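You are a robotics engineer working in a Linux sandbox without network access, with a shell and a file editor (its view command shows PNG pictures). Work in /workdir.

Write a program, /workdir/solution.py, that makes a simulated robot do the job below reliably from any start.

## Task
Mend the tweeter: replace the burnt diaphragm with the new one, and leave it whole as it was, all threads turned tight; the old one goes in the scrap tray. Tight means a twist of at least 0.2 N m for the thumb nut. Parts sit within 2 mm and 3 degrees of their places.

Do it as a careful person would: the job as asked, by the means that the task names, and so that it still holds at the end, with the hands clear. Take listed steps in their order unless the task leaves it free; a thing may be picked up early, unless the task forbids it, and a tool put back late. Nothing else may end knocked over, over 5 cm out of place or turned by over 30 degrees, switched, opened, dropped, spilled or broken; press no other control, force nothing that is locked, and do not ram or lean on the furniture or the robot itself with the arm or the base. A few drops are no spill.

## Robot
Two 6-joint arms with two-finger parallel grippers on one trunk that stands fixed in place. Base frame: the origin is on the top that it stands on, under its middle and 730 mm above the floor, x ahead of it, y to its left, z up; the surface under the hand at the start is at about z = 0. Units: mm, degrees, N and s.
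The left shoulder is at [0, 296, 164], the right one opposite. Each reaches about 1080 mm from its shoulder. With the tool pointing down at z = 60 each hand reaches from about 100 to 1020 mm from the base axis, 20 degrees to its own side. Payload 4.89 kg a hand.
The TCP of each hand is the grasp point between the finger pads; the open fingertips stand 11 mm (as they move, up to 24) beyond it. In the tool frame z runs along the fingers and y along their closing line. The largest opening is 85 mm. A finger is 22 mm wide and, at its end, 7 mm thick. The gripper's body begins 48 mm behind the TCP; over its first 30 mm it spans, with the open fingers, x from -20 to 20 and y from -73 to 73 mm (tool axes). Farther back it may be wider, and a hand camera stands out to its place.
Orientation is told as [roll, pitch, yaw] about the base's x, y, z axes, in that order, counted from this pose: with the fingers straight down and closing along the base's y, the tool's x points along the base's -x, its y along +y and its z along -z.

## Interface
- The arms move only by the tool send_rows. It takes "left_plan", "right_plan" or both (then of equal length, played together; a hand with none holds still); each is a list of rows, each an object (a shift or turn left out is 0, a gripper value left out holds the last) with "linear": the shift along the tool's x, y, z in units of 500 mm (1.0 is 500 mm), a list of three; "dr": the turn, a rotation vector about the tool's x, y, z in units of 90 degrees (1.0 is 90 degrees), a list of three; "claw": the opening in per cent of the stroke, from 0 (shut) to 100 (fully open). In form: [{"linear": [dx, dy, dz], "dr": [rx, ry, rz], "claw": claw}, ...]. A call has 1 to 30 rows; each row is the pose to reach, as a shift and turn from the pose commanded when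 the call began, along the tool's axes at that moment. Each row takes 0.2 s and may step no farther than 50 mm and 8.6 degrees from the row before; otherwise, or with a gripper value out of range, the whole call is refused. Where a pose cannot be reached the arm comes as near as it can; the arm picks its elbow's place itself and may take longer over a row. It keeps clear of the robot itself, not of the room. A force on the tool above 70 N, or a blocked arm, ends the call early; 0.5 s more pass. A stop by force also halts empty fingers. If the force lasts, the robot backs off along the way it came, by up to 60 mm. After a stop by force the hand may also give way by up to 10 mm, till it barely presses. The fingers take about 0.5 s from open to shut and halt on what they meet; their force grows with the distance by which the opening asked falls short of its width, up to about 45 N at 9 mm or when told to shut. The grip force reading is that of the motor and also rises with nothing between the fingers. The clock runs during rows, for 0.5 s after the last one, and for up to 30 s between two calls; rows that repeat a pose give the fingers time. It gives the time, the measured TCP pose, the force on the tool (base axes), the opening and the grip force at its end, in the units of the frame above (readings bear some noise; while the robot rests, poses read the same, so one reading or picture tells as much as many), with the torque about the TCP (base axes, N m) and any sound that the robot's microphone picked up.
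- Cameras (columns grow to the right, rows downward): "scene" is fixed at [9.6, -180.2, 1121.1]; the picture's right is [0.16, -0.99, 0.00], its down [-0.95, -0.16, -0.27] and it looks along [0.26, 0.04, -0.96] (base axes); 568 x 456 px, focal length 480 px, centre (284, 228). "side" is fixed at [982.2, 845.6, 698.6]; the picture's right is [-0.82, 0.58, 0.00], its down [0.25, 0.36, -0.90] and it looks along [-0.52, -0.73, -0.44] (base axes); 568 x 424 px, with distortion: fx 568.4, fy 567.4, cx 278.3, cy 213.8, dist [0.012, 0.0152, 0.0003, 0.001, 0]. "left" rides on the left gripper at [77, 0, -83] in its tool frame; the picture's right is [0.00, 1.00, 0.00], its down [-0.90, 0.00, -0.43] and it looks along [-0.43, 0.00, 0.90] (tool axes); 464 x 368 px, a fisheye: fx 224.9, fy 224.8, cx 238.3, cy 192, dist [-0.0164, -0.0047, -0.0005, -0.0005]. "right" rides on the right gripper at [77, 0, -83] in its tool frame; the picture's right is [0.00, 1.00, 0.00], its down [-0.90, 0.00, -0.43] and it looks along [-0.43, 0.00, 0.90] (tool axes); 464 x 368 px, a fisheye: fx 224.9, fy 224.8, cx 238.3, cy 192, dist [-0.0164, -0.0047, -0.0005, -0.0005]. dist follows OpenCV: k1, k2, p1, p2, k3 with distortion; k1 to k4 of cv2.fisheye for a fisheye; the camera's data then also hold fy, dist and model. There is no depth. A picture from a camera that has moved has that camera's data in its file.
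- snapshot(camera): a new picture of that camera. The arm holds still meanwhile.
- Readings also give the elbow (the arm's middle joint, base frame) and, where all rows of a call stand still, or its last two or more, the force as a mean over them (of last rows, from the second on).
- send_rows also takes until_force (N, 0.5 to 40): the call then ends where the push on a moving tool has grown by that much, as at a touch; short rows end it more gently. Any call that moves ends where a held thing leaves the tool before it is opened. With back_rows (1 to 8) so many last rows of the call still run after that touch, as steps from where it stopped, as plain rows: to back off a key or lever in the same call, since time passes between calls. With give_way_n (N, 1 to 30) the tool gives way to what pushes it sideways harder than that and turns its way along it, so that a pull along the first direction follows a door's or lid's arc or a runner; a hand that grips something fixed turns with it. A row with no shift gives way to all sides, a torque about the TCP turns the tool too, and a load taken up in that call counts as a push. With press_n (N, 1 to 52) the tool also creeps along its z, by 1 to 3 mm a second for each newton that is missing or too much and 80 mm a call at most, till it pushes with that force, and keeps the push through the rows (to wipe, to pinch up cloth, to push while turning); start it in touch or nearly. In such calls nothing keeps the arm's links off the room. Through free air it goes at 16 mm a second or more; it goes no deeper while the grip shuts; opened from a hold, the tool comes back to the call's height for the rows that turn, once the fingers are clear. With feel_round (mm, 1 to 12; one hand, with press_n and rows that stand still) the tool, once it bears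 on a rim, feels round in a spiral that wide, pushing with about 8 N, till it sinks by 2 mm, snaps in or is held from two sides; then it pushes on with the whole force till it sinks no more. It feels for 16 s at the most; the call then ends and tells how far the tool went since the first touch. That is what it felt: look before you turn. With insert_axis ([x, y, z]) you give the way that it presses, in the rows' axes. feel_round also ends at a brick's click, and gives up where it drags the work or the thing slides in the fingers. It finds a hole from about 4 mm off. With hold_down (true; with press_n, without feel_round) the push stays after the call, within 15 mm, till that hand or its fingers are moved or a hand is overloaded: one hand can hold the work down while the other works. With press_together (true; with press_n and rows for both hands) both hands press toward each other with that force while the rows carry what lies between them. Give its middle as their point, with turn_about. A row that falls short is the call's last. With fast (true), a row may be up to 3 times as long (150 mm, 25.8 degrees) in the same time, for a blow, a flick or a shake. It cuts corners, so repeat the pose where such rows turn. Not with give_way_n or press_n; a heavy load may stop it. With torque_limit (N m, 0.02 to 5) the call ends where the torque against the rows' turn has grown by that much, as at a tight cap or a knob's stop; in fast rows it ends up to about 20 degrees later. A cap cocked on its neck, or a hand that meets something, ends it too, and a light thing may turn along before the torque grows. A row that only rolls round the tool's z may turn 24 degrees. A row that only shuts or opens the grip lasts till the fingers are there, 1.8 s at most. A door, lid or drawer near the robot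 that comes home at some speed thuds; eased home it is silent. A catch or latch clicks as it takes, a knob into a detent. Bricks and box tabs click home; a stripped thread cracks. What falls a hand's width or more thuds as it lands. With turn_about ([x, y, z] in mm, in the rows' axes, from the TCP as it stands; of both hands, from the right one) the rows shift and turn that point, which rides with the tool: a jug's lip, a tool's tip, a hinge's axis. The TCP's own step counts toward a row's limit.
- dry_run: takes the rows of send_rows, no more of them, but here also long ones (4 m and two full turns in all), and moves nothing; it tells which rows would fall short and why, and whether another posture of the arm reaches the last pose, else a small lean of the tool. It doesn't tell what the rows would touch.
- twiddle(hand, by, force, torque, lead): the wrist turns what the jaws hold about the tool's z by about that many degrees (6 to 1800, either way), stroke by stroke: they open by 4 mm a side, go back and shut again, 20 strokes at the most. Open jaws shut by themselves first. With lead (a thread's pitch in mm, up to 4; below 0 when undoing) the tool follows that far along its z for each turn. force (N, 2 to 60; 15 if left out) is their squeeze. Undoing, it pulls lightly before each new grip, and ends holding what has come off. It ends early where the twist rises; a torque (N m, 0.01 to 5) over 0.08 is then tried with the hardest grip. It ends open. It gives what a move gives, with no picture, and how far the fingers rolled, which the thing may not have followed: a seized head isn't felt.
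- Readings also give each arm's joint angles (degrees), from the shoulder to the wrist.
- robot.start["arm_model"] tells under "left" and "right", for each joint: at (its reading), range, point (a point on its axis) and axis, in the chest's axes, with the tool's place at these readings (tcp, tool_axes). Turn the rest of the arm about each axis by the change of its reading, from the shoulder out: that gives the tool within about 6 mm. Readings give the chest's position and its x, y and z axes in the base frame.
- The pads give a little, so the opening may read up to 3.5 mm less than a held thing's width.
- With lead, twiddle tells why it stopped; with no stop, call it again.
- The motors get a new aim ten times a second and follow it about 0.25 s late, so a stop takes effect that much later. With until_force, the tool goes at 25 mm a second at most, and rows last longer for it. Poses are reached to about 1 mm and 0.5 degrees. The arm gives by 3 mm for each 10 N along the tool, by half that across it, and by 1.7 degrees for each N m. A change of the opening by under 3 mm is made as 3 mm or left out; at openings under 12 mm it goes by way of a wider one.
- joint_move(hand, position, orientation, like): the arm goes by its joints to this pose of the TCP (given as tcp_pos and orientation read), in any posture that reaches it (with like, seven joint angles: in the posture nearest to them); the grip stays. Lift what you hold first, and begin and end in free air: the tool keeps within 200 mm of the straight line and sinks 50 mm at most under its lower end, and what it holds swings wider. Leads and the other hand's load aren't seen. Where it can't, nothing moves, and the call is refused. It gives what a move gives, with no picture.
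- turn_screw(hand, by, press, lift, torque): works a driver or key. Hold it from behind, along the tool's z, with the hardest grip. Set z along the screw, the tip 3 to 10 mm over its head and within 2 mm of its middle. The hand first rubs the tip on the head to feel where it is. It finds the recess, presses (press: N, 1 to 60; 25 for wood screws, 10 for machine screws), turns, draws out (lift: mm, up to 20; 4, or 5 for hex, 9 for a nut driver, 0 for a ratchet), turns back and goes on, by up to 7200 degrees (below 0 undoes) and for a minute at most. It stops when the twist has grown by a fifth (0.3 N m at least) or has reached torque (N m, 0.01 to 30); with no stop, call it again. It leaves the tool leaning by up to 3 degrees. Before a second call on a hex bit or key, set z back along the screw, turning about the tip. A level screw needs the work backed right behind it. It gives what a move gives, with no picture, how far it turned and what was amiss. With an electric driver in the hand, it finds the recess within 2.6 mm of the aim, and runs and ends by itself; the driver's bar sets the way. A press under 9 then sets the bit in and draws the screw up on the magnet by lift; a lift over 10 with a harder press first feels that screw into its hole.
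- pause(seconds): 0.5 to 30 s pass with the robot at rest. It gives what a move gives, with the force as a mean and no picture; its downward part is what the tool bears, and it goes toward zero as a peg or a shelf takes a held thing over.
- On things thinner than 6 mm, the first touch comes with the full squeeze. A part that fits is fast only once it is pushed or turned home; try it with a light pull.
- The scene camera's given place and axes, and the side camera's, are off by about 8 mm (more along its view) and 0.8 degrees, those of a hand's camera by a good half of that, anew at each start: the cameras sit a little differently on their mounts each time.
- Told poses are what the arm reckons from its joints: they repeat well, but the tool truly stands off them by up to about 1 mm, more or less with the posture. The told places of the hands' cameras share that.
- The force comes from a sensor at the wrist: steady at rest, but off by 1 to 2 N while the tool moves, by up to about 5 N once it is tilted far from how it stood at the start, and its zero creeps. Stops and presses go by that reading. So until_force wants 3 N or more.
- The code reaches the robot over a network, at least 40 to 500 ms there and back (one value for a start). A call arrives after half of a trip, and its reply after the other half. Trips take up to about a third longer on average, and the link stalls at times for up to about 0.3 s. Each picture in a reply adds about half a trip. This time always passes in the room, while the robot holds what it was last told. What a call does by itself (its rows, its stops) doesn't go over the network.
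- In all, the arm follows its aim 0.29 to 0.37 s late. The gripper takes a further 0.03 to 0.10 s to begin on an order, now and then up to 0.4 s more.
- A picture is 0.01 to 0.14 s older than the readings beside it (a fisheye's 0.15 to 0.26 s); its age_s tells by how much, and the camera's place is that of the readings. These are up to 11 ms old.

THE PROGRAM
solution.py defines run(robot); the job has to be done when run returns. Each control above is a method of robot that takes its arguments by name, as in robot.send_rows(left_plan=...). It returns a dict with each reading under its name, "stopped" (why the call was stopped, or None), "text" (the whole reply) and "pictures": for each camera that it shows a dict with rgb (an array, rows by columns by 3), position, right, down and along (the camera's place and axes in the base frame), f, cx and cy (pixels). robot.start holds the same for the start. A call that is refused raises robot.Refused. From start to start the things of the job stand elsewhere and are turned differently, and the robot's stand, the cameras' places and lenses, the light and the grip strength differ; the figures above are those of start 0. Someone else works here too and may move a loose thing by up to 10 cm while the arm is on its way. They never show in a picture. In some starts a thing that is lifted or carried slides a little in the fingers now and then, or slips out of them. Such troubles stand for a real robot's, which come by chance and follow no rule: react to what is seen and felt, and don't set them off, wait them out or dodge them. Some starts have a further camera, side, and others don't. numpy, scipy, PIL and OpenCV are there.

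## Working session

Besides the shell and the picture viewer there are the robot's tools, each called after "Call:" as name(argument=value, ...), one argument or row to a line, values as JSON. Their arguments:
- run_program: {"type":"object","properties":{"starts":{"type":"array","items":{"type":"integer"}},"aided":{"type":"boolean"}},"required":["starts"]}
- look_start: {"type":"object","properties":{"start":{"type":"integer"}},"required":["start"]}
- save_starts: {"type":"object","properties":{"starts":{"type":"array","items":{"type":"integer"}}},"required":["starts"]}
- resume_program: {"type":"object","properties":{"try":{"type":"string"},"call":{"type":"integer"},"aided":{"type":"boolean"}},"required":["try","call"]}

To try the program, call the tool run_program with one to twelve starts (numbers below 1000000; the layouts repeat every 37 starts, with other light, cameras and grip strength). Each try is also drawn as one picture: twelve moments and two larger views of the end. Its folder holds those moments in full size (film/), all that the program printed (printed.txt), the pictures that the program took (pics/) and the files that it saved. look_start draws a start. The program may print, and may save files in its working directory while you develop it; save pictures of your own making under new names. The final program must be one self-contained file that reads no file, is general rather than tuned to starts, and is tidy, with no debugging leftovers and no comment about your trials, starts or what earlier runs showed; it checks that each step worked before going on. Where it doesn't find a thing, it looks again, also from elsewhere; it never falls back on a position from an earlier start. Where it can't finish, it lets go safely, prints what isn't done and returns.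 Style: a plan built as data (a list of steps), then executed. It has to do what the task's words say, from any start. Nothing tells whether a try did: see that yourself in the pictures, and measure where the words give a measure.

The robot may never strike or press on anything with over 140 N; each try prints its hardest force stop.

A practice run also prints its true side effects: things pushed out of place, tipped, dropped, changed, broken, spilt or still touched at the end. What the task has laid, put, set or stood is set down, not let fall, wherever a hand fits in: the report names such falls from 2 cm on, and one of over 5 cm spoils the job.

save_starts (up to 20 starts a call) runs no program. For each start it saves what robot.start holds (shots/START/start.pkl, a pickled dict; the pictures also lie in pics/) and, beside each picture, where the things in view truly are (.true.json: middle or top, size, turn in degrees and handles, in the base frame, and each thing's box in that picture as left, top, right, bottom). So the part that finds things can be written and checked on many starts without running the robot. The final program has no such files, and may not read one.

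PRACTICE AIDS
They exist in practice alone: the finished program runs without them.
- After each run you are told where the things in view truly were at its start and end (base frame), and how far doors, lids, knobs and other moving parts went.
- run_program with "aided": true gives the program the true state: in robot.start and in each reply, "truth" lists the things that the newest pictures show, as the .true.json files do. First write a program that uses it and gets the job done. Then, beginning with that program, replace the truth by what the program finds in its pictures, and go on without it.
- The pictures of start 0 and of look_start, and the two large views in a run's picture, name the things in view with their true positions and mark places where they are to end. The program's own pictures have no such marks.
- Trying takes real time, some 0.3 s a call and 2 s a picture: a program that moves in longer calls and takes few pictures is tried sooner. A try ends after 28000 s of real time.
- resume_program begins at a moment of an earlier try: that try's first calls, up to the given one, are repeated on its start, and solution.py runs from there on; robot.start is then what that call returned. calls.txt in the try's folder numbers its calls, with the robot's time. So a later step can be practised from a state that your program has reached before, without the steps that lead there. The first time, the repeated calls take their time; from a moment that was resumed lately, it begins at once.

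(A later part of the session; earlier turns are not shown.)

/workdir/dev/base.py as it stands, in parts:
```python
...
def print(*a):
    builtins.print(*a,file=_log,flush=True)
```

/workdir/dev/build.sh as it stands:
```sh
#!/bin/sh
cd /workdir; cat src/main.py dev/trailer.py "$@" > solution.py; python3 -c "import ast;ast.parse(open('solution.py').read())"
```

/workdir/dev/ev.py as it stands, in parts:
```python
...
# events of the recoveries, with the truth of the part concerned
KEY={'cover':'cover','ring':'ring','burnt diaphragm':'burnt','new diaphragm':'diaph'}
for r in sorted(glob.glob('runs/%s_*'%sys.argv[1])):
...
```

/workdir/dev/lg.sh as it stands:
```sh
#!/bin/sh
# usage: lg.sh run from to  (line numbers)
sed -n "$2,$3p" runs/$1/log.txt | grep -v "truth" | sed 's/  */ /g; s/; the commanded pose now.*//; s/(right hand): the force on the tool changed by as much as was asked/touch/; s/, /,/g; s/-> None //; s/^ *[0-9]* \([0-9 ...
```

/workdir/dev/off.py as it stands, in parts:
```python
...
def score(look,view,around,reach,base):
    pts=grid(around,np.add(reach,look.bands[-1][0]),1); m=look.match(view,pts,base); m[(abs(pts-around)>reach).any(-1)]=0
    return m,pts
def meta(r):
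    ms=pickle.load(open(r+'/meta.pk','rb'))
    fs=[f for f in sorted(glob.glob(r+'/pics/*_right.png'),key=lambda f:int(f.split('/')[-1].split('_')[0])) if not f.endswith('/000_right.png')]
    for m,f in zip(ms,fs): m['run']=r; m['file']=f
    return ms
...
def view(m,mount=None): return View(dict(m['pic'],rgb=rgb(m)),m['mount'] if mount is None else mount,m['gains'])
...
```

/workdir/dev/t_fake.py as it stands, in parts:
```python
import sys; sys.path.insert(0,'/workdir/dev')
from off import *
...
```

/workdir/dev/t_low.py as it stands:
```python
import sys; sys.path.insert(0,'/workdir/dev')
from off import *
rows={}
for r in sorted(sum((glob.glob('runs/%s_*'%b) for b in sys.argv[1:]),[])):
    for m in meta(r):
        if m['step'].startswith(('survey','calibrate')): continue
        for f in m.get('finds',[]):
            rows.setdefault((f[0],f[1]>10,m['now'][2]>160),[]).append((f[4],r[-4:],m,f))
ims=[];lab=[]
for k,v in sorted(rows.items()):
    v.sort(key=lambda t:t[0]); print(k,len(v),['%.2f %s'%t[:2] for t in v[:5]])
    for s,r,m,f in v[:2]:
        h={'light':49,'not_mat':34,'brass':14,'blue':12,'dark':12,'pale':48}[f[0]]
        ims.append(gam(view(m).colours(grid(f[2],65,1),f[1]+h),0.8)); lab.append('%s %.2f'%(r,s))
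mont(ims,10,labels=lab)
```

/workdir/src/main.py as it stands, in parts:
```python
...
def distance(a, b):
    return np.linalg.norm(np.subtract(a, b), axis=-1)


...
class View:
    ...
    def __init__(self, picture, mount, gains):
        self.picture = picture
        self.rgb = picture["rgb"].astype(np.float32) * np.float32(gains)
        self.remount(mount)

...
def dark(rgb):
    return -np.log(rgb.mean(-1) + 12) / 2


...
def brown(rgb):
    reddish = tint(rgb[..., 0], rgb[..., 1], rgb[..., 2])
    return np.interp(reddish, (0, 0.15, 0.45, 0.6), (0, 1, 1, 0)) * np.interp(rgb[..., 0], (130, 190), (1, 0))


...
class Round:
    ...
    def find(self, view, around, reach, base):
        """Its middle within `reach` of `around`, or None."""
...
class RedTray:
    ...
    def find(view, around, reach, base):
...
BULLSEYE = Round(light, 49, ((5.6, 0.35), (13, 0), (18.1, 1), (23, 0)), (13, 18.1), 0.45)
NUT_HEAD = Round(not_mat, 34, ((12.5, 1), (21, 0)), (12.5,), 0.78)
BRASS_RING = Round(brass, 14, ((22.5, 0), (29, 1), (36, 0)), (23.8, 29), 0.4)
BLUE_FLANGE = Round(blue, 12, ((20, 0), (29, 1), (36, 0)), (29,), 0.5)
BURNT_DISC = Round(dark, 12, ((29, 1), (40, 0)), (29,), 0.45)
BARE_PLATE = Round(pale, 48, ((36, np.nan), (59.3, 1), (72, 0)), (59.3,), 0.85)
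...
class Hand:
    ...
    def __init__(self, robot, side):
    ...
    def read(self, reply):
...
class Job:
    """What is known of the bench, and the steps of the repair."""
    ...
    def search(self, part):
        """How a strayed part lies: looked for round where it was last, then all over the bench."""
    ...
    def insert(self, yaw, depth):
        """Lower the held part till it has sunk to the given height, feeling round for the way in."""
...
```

```bash
cd /workdir; N=5 python3 dev/ev.py 023 | cut -c1-110 | sed 's/diaphragm//'
```

```text
023_start1038
  L274 DROP ring at [248.7 -15.1 118.7]
      true [209,-34,67]/-23/0 found 0.62 [210 -35  64] t8
  L339 DROP burnt  at [222.2 81. 123.2]
      true [250,65,11]/-70/0 found 0.85 [250  64  14] t0
  L406 DROP burnt  at [195. 163.5 56.8]
      true [154,133,11]/-129/0 found 0.85 [154 132  14] t8
      L445 a finger met something at the burnt 
      true [154,133,11]/-129/0 found 0.84 [154 133  13] t0
      true [157,134,11]/-131/0 found 0.83 [156 134  13] t0
  L578 DROP new  at [298.2 59.9 107.5]
      true [342,93,11]/-85/0 found 0.81 [343  94  12] t0
      L618 the fingers don't have the new 
      true [497,172,214]/-144/1 found 0.50 [353  36  22] t14
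      L742 the fingers don't have the new 
  L808 DROP new  at [294.7 -36. 122.9]
      true [332,-39,11]/-128/0 found 0.82 [333 -39  12] t0
  L878 DROP new  at [223.4 -35.2 121.8]
      L991 the new  can't be found true [367,-39,-18]/-141/180
      L1100 the new  can't be found true [406,-27,-19]/155/180
      L1208 the new  can't be found true [420,-50,-17]/93/180
023_start1039
  L274 DROP ring at [250.7 -22.6 118.8]
      true [248,28,7]/74/180 found 0.76 [249  28   7] t0
  L340 DROP burnt  at [221.1 35.9 93.6]
      true [227,-13,11]/-85/0 found 0.84 [228 -13  12] t0
      L394 the burnt  isn't where it should be
      true [215,288,11]/-25/0 found 0.82 [216 289  13] t0
      L427 the burnt  isn't where it should be
023_start1040
  L294 DROP ring at [175.8 92. 54.3]
      true [168,48,7]/-93/0 found 0.79 [168  48   7] t0
  L360 DROP burnt  at [200.9 111.2 57.4]
      true [202,53,20]/-105/18 found 0.76 [204  53  21] t22
      L399 the fingers don't have the burnt 
      true [202,53,19]/-105/17 found 0.77 [202  54  19] t16
  L463 DROP burnt  at [236.3 226.2 57.3]
      true [250,193,15]/150/0 found 0.68 [251 193  13] t0
      L502 a finger met something at the burnt 
      true [250,193,15]/150/0 found 0.67 [251 193  11] t0
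      L537 a finger met something at the burnt 
023_start1041
  L274 DROP ring at [272.1 23.7 54.2]
      true [264,4,7]/-33/0 found 0.79 [264   4   8] t0
  L340 DROP burnt  at [201.6 -53.7 122.9]
      true None found 0.57 [272  22  22] t16
      L467 the fingers don't have the burnt 
      true None found 0.56 [272  22  22] t20
      L590 the fingers don't have the burnt 
023_start1042
  L274 DROP ring at [ 273.4 -123.5 105.8]
      true None found 0.75 [ 256 -146    9] t0
  L326 DROP burnt  at [223.9 131.1 57.7]
      true None found 0.86 [253 105  15] t149
      true None found 0.56 [ 243 -172   22] t14
      L445 the fingers don't have the burnt 
      true None found 0.61 [ 217 -237   15] t0
023_start1043
  L276 DROP ring at [ 294.4 -156.6 104.2]
      true [248,-159,29]/-51/90 found 0.84 [ 248 -160   28] t90
  L342 DROP burnt  at [186.8 40.7 64.1]
      true [190,-7,28]/-137/45 found 0.83 [197  -6  20] t135
      L378 the hand has no room for the burnt 
      true [190,-7,28]/-137/45 found 0.83 [197  -6  20] t134
      L410 the hand has no room for the burnt 
023_start1044
  L272 DROP ring at [353. -58.6 119.1]
      true [354,-53,69]/-90/6 found 0.63 [356 -54  67] t8
  L337 DROP burnt  at [222.4 130.1 58.9]
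      true [226,131,15]/-85/0 found 0.66 [227 130  11] t0
      L376 a finger met something at the burnt 
      true [226,131,15]/-85/0 found 0.67 [227 130  10] t0
      L411 a finger met something at the burnt 
023_start1045
  L312 DROP ring at [200.8 0.7 119.5]
      true [167,-26,66]/-42/25 found 0.76 [167 -27  64] t24
      L344 the fingers don't have the ring
      true [171,-22,67]/-39/26 found 0.75 [171 -22  66] t24
  L405 DROP burnt  at [193.7 205.7 57.4]
      true [190,179,15]/-31/0 found 0.73 [190 177  11] t0
      L444 a finger met something at the burnt 
      true [190,179,15]/-31/0 found 0.73 [189 177  11] t0
      L479 a finger met something at the burnt 
  L613 DROP burnt  at [245.3 291.6 58.]
      true [265,327,11]/-106/0 found 0.86 [266 326  12] t0
  L709 DROP new  at [326. 111.8 57.4]
      true [364,158,15]/-106/0 found 0.76 [364 158  13] t0
  L780 DROP new  at [217.1 -3.8 122.1]
      true [255,7,11]/-122/0 found 0.79 [255   6  13] t0
      L844 the new  has moved
      L854 the new  isn't where it should be
      true [444,-35,11]/-108/0 found 0.78 [444 -35  12] t0
  L920 DROP new  at [147.7 -19.8 122.9]
      true [168,-20,62]/-141/0 found 0.76 [168 -21  60] t0
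  L1023 DROP ring at [187.5 -4.3 118.6]
      true None found 0.78 [290  43   8] t0
  L1073 DROP ring at [266.3 24.2 105.]
      true [289,30,7]/5/180 found 0.78 [289  30   8] t0
      L1105 a finger met something at the ring
      true [289,30,7]/5/180 found 0.77 [288  30   9] t0
  L1210 DROP cover at [311.7 -76.5 99.7]
      true [312,-76,25]/-33/0 found 0.84 [312 -76  24] t0
  L1261 DROP cover at [311.5 -75.9 99.6]
      true [308,-67,25]/-34/0 found 0.82 [308 -67  25] t0
023_start1046
      L269 the tweeter can't be found true None
  L293 DROP ring at [288.3 -63. 118.7]
      true [261,-60,52]/-145/19 found 0.83 [260 -61  53] t16
  L358 DROP burnt  at [219.3 188.3 57.2]
      true [216,196,15]/146/180 found 0.63 [215 196  14] t180
      true [307,287,11]/19/0 found 0.84 [307 287  12] t0
      L461 the fingers don't have the burnt 
  L509 DROP new  at [319. 73.3 92.7]
      true [352,105,27]/-98/0 found 0.78 [351 105  27] t0
  L579 DROP new  at [221.9 -17.6 122.2]
      L694 the new  can't be found true [348,45,-19]/-118/180
      L804 the new  can't be found true [352,69,-18]/-171/180
      L913 the new  can't be found true [385,78,-16]/135/180
      L1023 the new  can't be found true [401,53,-18]/75/180
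023_start1047
      true [157,-138,84]/-56/11 found 0.88 [ 157 -137   81] t11
  L308 DROP ring at [204.7 35.6 60.4]
      true [195,7,7]/-38/0 found 0.79 [196   7   8] t0
  L373 DROP burnt  at [217.7 178.9 57.8]
      true [204,135,15]/-39/0 found 0.70 [205 134  12] t0
      L412 a finger met something at the burnt 
      true [204,135,15]/-39/0 found 0.69 [204 134  12] t0
      L471 the burnt  has moved
023_start1048
  L281 DROP ring at [ 266.1 -107.3 90.5]
      true [246,-66,7]/-91/0 found 0.82 [246 -66   9] t0
  L347 DROP burnt  at [201.4 24.5 122.4]
      true [201,24,59]/-92/0 found 0.89 [203  24  57] t11
  L414 DROP burnt  at [260.4 264.5 57.9]
      true [294,293,11]/-92/0 found 0.84 [295 293  12] t0
      L475 the fingers don't have the burnt 
      L477 the hand didn't get to its place (None)
  L524 DROP new  at [267.6 80.3 122.2]
      true [295,101,11]/-93/0 found 0.81 [296 101  13] t0
      L563 the fingers don't have the new 
      true [351,73,11]/-93/0 found 0.81 [351  73  12] t0
  L629 DROP new  at [277.7 245.4 57.6]
      true [293,292,11]/-65/0 found 0.83 [294 292  12] t0
  L699 DROP new  at [295.5 301. 57.7]
      true [294,301,11]/-66/0 found 0.82 [295 301  13] t0
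  L792 DROP ring at [208.1 11.8 119.4]
      true None found 0.81 [254 -82   7] t0
      L823 the hand has no room for the ring
      true None found 0.81 [254 -82   7] t0
      L850 the hand has no room for the ring
023_start1049
  L272 DROP ring at [311. -17.3 99.6]
      true [311,-16,67]/-141/0 found 0.61 [312 -19  64] t16
  L338 DROP burnt  at [310.5 -17. 122.4]
      true [311,-17,59]/-142/0 found 0.88 [311 -18  57] t11
  L405 DROP burnt  at [244.9 237.2 56.7]
      true [258,275,11]/-157/0 found 0.85 [258 275  13] t0
      L444 a finger met something at the burnt 
      true [258,275,11]/-157/0 found 0.85 [257 274  13] t8
      L479 a finger met something at the burnt 
  L571 DROP new  at [331.8 37.8 122.]
      true [345,77,11]/-77/0 found 0.81 [345  76  12] t0
  L641 DROP new  at [309.7 -17.4 122.7]
      true [307,-2,62]/-114/0 found 0.78 [308  -2  61] t0
  L711 DROP new  at [298.6 70.9 122.]
      true [304,122,23]/-130/27 found 0.73 [304 121  23] t23
  L814 DROP ring at [267.4 -57.1 119.5]
      true [238,-98,26]/161/48 found 0.83 [238 -97  25] t48
      L843 the hand has no room for the ring
      true [238,-98,26]/161/48 found 0.82 [238 -98  25] t49
      L868 the hand has no room for the ring
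```

```bash
cd /workdir; f(){ dev/lg.sh 023_start$1 $2 $3 | grep -v " fit \|dry\|TROUBLE\|clear_spot" | sed 's/A\[[^]]*\] //; s/T\[[^]]*\] //' | cut -c1-135; echo; }; f 1038 608 624; f 1048 468 482; f 1048 552 566; f 1046 452 463; f 1046 246 270 | grep "find\|====\|FAIL"; grep "first_free(burnt.*list" runs/023_start1040/log.txt | sed 's/.*-> //; s/A\[.*//' | tail -8;  grep -A1 "first_free(burnt.*list" runs/023_start1040/log.txt -A3 | grep "feel(" | sed 's/.*feel/feel/; s/A\[[^]]*\]//' | cut -c1-80| tail -8
```

```text
955 search(new diaphragm) -> [0.81 [342.62 93.59 11.7 ] [-0.01 -0. 1. ]] P[440.4,8.0,169.6] O[0.1,0.1,0.1] F[-0.7,0.0,-0.2] w48.4 gf0
955 free_spot(new diaphragm) -> [436. -8.] P[440.4,8.0,169.6] O[0.1,0.1,0.1] F[-0.7,0.0,-0.2] w48.4 gf0
958 first_free(new diaphragm,list2288,76) -> [341.95 92.39 31.14 0. -5. 60. ] P[513.4,-12.6,169.9] O[0.1,0.1,0.1] F[-0.5,-0.3,-0.5] T[0
962 grip(76) P[513.4,-12.7,169.8] O[0.1,0.0,0.1] F[-0.45,-0.15,-0.47] w76.4 gf0
973 feel(31.14,3,5) -> False P[342.5,92.4,30.9] O[0.1,-5.1,60.1] F[-0.4,0.0,0.3] w76.4 gf0
975 ! stopped in row 1 (right hand): the held thing left the tool; the commanded pose is now the measured one
975 grip(48.00) P[342.4,93.0,34.1] O[0.1,-5.2,60.1] F[-0.57,-0.24,3.93] w47.6 gf4
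975 FAILED the fingers don't have the new diaphragm
975 ===== tidy_up middle [208.64 -34.32] studs 69.66087863594294 lead [0. 0.]
978 retrieve(new diaphragm)
978 search(new diaphragm)

713 reach_for(burnt diaphragm,0)
715 grip(71) P[372.0,294.1,170.0] O[0.1,0.0,-0.3] F[0.74,-0.03,-0.37] w70.4 gf0
719 settle([295.21 293.47 53. 0. 0. 0. ]) P[295.3,293.2,53.3] O[0.1,0.0,-0.3] F[1.0,-0.2,-0.6] w70.4 gf0
719 find dark 29 base 0 score 0.74 [292.07 297.58] [-3.14 4.11]
723 feel(25,3,5) -> False P[295.1,293.5,26.7] O[0.4,0.0,-0.3] F[0.3,0.1,3.8] w70.4 gf2
724 grip(48.00) P[295.7,294.4,33.2] O[0.0,-0.2,-0.3] F[0.24,-1.03,12.66] w47.7 gf12
724 FAILED the fingers don't have the burnt diaphragm
726 grip(57.70) P[295.2,293.8,33.6] O[0.0,0.0,-0.2] F[0.94,-0.07,-0.53] w57.7 gf0
730 FAILED the hand didn't get to its place (None)
731 ===== scrap burnt diaphragm middle [201.93 24.72] studs 117.92682307213545 lead [0. 0.]
731 locate(scrap tray)
735 find dark 29 base 0 score 0.64 [296.53 286.78] [ 1.32 -6.69]

820 search(new diaphragm) -> [0.81 [295.8 101.38 12.7 ] [-0.03 0.01 1. ]] P[395.6,22.2,170.0] O[0.0,0.1,-0.3] F[0.6,0.1,-0.9] w48.4 g
820 free_spot(new diaphragm) -> [296. 300.] P[395.6,22.2,170.0] O[0.0,0.1,-0.3] F[0.6,0.1,-0.9] w48.4 gf0
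824 first_free(new diaphragm,list2288,76) -> [295.88 101.35 26.2 0. 0. 0. ] P[375.8,300.9,169.3] O[0.0,0.0,-0.3] F[0.9,-0.2,-1.0] w48
826 grip(76) P[376.0,300.7,169.4] O[0.0,0.0,-0.3] F[1.02,-0.32,-0.88] w76.3 gf0
836 feel(26.20,3,5) -> False P[295.6,101.6,26.5] O[0.0,0.0,-0.3] F[1.0,0.0,-0.2] w76.3 gf0
837 grip(48.00) P[295.6,101.6,26.5] O[0.0,0.0,-0.3] F[0.8,0.11,-0.35] w48.4 gf0
837 FAILED the fingers don't have the new diaphragm
837 ===== tidy_up middle [202.02 24.81] studs 117.95729437842965 lead [0. 0.]
841 retrieve(new diaphragm)
841 search(new diaphragm)

681 find dark 29 base 0 score 0.63 [337.29 305.21] [-0.8 -0.52]
681 reach_for(burnt diaphragm,0)
682 grip(71) P[416.1,308.1,170.0] O[-0.1,-0.1,0.0] F[-0.46,-0.33,-0.31] w70.4 gf0
687 settle([337.29 305.21 53. 0. 0. 0. ]) P[337.6,305.2,53.2] O[-0.1,-0.1,0.0] F[0.0,0.1,-0.1] w70.4 gf0
687 find dark 29 base 0 score 0.72 [334.61 308.8 ] [-2.69 3.58]
690 feel(25,3,5) -> False P[337.2,305.5,26.4] O[0.1,-0.1,0.0] F[-0.4,-0.2,3.1] w70.4 gf1
691 grip(48.00) P[337.7,306.1,31.5] O[1.1,0.0,0.0] F[-0.87,-1.43,11.37] w52.7 gf20
691 FAILED the fingers don't have the burnt diaphragm
693 grip(62.70) P[337.7,305.9,31.4] O[1.2,0.1,0.0] F[-0.75,0.1,-0.13] w62.9 gf0
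696 ===== scrap burnt diaphragm middle [208.36 -23.39] studs 79.40021175146103 lead [0. 0.]

422 find light 5.6 base 0 score 0.96 [ 207.53 -167.97] [0.05 0.03]
422 ===== remove ring middle [208.46 -23.61] studs 78.93678216636181 lead [0. 0.]
426 find pale 36 base 0.0 score 0.85 None None
429 find pale 36 base 0.0 score 0.88 [208.17 -24.05] [-61.83 -24.05]
432 find pale 36 base 0.0 score 0.84 None None
434 find pale 36 base 0.0 score 0.82 None None
437 find pale 36 base 0.0 score 0.81 None None
441 find pale 36 base 0.0 score 0.73 None None
441 FAILED the tweeter can't be found
441 ===== remove ring middle [208.46 -23.61] studs 78.93678216636181 lead [0. 0.]
[205.69  50.67  33.73   0.    15.   -48.76] 
[202.38  51.92  32.57   0.   -10.   109.65] 
[252.49 193.99  26.26   0.     5.    30.  ] 
[250.73 192.99  24.78   0.     0.     0.  ] 
[250.76 192.7   25.07   0.     0.   -30.  ] 
[250.79 192.72  25.34   0.     0.   -60.  ] 
[250.84 192.73  24.43   0.     0.    60.  ] 
feel(33.73, 3, 5) -> False  P[206.1, 50.5, 33.9] O[0.1, 15.1, -48.7] F[0.5, 0.2,
feel(32.57, 3, 5) -> False  P[202.9, 51.7, 32.8] O[0.2, -9.9, 109.5] F[0.4, 0.1,
feel(26.26, 3, 5) -> True  P[252.8, 194.3, 37.3] O[-0.1, 5.1, 30.0] F[0.5, -0.7,
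feel(24.78, 3, 5) -> True  P[251.5, 193.3, 37.5] O[-0.3, 0.0, -0.3] F[-0.2, -0.5
feel(25.07, 3, 5) -> True  P[250.9, 192.7, 37.6] O[-0.2, 0.0, -29.9] F[-0.2, -0.
feel(25.34, 3, 5) -> True  P[251.4, 192.9, 37.8] O[-0.1, 0.0, -60.2] F[0.3, -0.4
feel(24.43, 3, 5) -> True  P[251.3, 192.8, 37.7] O[-0.2, -0.1, 59.7] F[-0.3, 0.1
```

```bash
cd /workdir; OMP_NUM_THREADS=1 python3 dev/t_low.py 023 | grep "dark\|pale\|blue\|brass\|not_mat"
```

```text
('blue', False, np.False_) 18 ['0.10 1045', '0.78 1038', '0.78 1046', '0.78 1045', '0.78 1038']
('blue', False, np.True_) 49 ['0.17 1045', '0.80 1045', '0.81 1042', '0.83 1045', '0.83 1042']
('blue', True, np.True_) 3 ['0.83 1045', '0.88 1048', '0.89 1049']
('brass', False, np.False_) 5 ['0.79 1048', '0.82 1049', '0.83 1045', '0.83 1045', '0.83 1045']
('brass', False, np.True_) 19 ['0.58 1039', '0.65 1044', '0.76 1040', '0.81 1047', '0.82 1045']
('brass', True, np.False_) 12 ['0.56 1041', '0.58 1047', '0.59 1040', '0.62 1038', '0.64 1048']
('brass', True, np.True_) 1 ['0.70 1045']
('dark', False, np.False_) 17 ['0.24 1047', '0.24 1047', '0.25 1047', '0.25 1047', '0.27 1047']
('dark', False, np.True_) 46 ['0.43 1042', '0.44 1042', '0.44 1042', '0.45 1042', '0.45 1042']
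('dark', True, np.False_) 12 ['0.73 1047', '0.79 1042', '0.80 1041', '0.80 1045', '0.81 1039']
('not_mat', False, np.True_) 36 ['0.90 1046', '0.93 1046', '0.95 1042', '0.95 1046', '0.95 1042']
('pale', False, np.True_) 61 ['0.73 1046', '0.81 1046', '0.82 1046', '0.84 1046', '0.85 1046']
```

View /workdir/v/m1.png

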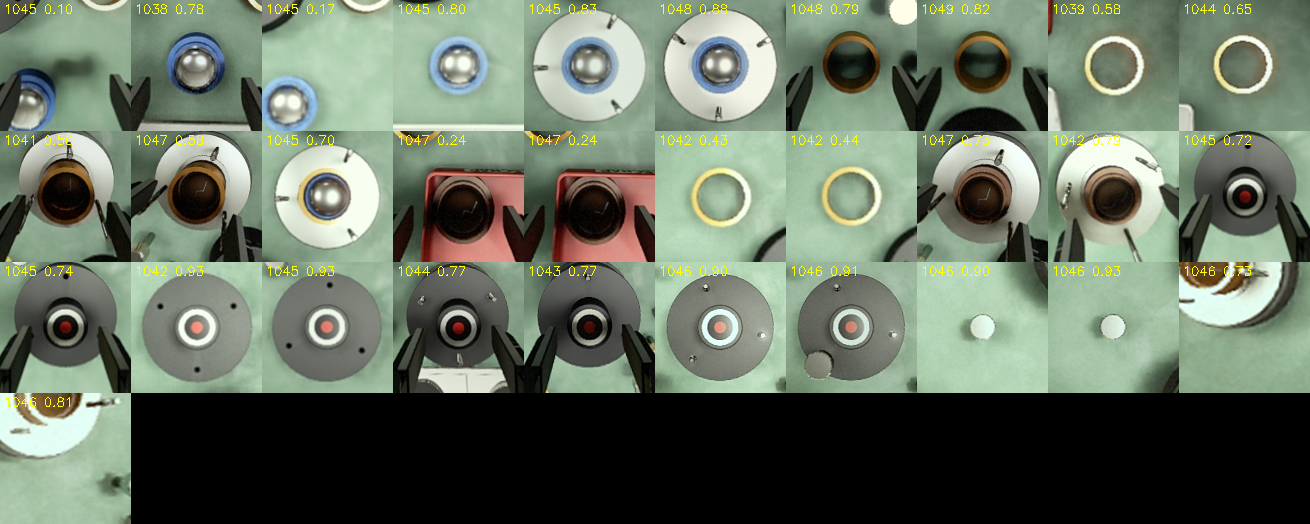

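```bash
cd /workdir; python3 - <<'E'
s=open('src/main.py').read()
a='''        self.rgb = picture["rgb"].astype(np.float32) * np.float32(gains)
'''
assert a in s
s=s.replace(a,'''        self.rgb = np.float32(picture["rgb"] * gains).clip(0, 255 * gains.min())  # what is burnt out stays white
''')
open('src/main.py','w').write(s)
E
cat > dev/t_burnt.py <<'E'
import sys; sys.path.insert(0,'/workdir/dev')
from off import *
def c1(rgb): return brown(rgb)+dark(rgb)
def c2(rgb): return brown(rgb)/2+dark(rgb)
looks=[BURNT_DISC,replace(BURNT_DISC,cue=brown),replace(BURNT_DISC,cue=c1),replace(BURNT_DISC,cue=c2),replace(BURNT_DISC,cue=c1,bands=((22.5,1),(29,0.6),(38,0))),replace(BURNT_DISC,cue=dark,bands=((22.5,1),(29,0.4),(38,0)))]
res={};pl=[];oth={}
L={'light':BULLSEYE,'not_mat':NUT_HEAD,'brass':BRASS_RING,'blue':BLUE_FLANGE,'pale':BARE_PLATE}
for r in sorted(glob.glob('runs/02[123]_*')):
    seen=set()
    for m in meta(r):
        for f in m.get('finds',[]):
            if m['step'].startswith(('survey','calib')): continue
            if f[0]!='dark':
                k=(f[0],f[1]>10,m['now'][2]>160)
                if f[4]>0.45 and m['now'][2]<200 and (k not in seen or f[4]<0.88 and f[0]=='pale'):
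                    seen.add(k); oth.setdefault(k,[]).append((f[4],score(L[f[0]],view(m),f[2],8,f[1])[0].max()))
                continue
            t=[t for t in m['truth'] or [] if t['name']=='burnt diaphragm' and t['tilt']<3 and distance(t['centre'][:2],f[2])<12]
            if not t: continue
            c=np.array(t[0]['centre']); k=(int(c[2]),m['now'][2]>160)
            if (k,tuple(c)) in seen: continue
            seen.add((k,tuple(c))); v=view(m); row=[]
            for l in looks:
                p=replace(l,least=0).find(v,c[:2],12,f[1]); row.append((score(l,v,c[:2],3,f[1])[0].max(),distance(p,c[:2])))
            res.setdefault(k,[]).append(row)
for k,v in sorted(res.items()):
    v=np.array(v); print(k,len(v),'min',v[:,:,0].min(0),'err max',v[:,:,1].max(0))
for k,v in sorted(oth.items()): v=np.array(v); print(k,len(v),'min before/after',v.min(0))
E
OMP_NUM_THREADS=1 python3 dev/t_burnt.py
cat > dev/t_room.py <<'E'
import sys; sys.path.insert(0,'/workdir/dev')
from off import *
class H:
    foot=np.array([0,-296.])
    def reachable(s,p): return [True]*len(p)
def job(m):
    j=Job.__new__(Job); M.Hand=lambda *a:H(); Job.__init__(j,None)
    j.free=np.unpackbits(m['free'])[:j.free.size].reshape(j.free.shape)>0; j.tweeter.xy=m['middle']; j.studs=m['studs']; j.beside=m['beside']
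    for n,p in j.parts.items(): p.xy=m['places'][n]; p.fitted=n in m['fitted']; p.base=p.seat if p.fitted else 0
    return j
if __name__=='__main__':
  for r,name,mid,ax in ((1048,'ring',[254,-82,7],[0,0,1]),(1049,'ring',[238,-97,25],None),(1043,'burnt diaphragm',[190,-7,28],None)):
    m=meta('runs/023_start%d'%r)[-1]; j=job(m); print(r,j.tweeter.xy,{n:np.round(p.xy) for n,p in j.parts.items()})
    l=[x for x in open('runs/023_start%d/log.txt'%r) if 'search(%s) ->'%name in x][-1]; print(l[18:130])
    print([x[18:90] for x in open('runs/023_start%d/log.txt'%r) if ' dry ' in x][-2:])
E
python3 dev/t_room.py
```

```text
(11, np.False_) 18 min [0.68 0.68 0.83 0.82 0.72 0.65] err max [4.94 0.92 4.12 4.12 4.12 6.56]
(11, np.True_) 19 min [0.61 0.88 0.8  0.75 0.92 0.85] err max [7.66 1.4  1.4  1.4  1.4  1.4 ]
(15, np.True_) 9 min [0.63 0.58 0.68 0.67 0.85 0.86] err max [4.32 3.82 3.95 3.95 0.86 0.87]
(59, np.False_) 21 min [0.72 0.76 0.88 0.84 0.85 0.81] err max [10.03  3.91  4.72  5.01  4.99  5.93]
('blue', False, np.False_) 9 min before/after [0.79 0.79]
('blue', False, np.True_) 26 min before/after [0.8  0.52]
('blue', True, np.True_) 5 min before/after [0.79 0.76]
('brass', False, np.False_) 5 min before/after [0.79 0.79]
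('brass', False, np.True_) 22 min before/after [0.58 0.58]
('brass', True, np.False_) 22 min before/after [0.56 0.56]
('brass', True, np.True_) 3 min before/after [0.6  0.63]
('light', False, np.False_) 3 min before/after [0.7  0.71]
('light', False, np.True_) 23 min before/after [0.58 0.58]
('light', True, np.False_) 26 min before/after [0.71 0.71]
('light', True, np.True_) 26 min before/after [0.9 0.9]
('not_mat', False, np.False_) 2 min before/after [0.94 0.94]
('not_mat', False, np.True_) 26 min before/after [0.93 0.94]
('pale', False, np.True_) 27 min before/after [0.84 0.88]
1048 [201.97  24.63] {'nut 1': array([ 157., -112.]), 'nut 2': array([ 233., -116.]), 'nut 3': array([297., -83.]), 'cover': array([367., -27.]), 'ring': array([254., -82.]), 'burnt diaphragm': array([178., 185.]), 'new diaphragm': array([202.,  25.])}
   search(ring) -> [0.81 [253.8  -82.09   7.5 ] [-0.03 -0.02  1.  ]] A[0.3 0.1 0.1 0.2] P[353.6, -161.1, 169.9] 
['     dry right hand would fall short: row 1, 2 (row 1: the arm would mee', '     dry right hand would fall short: row 1, 2 (row 1: the arm would mee']
1049 [310.76 -17.21] {'nut 1': array([400.,  97.]), 'nut 2': array([185., -84.]), 'nut 3': array([ 385., -141.]), 'cover': array([ 277., -156.]), 'ring': array([238., -98.]), 'burnt diaphragm': array([228., 172.]), 'new diaphragm': array([311., -17.])}
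   search(ring) -> [0.82 [238.36 -97.78  25.38] [-0.44  0.61  0.66]] A[ 0.2  0.2 -0.4  0. ] P[333.7, -179.2, 170
['     dry right hand would fall short: row 25, 26, 27 (row 25: joint 6 at', '     dry right hand would fall short: row 26, 27 (row 26: joint 6 at its']
1043 [ 167.04 -193.06] {'nut 1': array([256., -80.]), 'nut 2': array([204., -52.]), 'nut 3': array([ 309., -108.]), 'cover': array([268.,   4.]), 'ring': array([ 380., -132.]), 'burnt diaphragm': array([197.,  -6.]), 'new diaphragm': array([395., 163.])}
   search(burnt diaphragm) -> [0.84 [196.94  -5.65  19.92] [ 0.7   0.11 -0.7 ]] A[-0.2  0.5  0.2  0. ] P[300.3, 
['     dry right hand would fall short: row 26, 27 (row 26: joint 6 at its', '     dry right hand would fall short: row 27 (row 27: joint 6 at its end']
```

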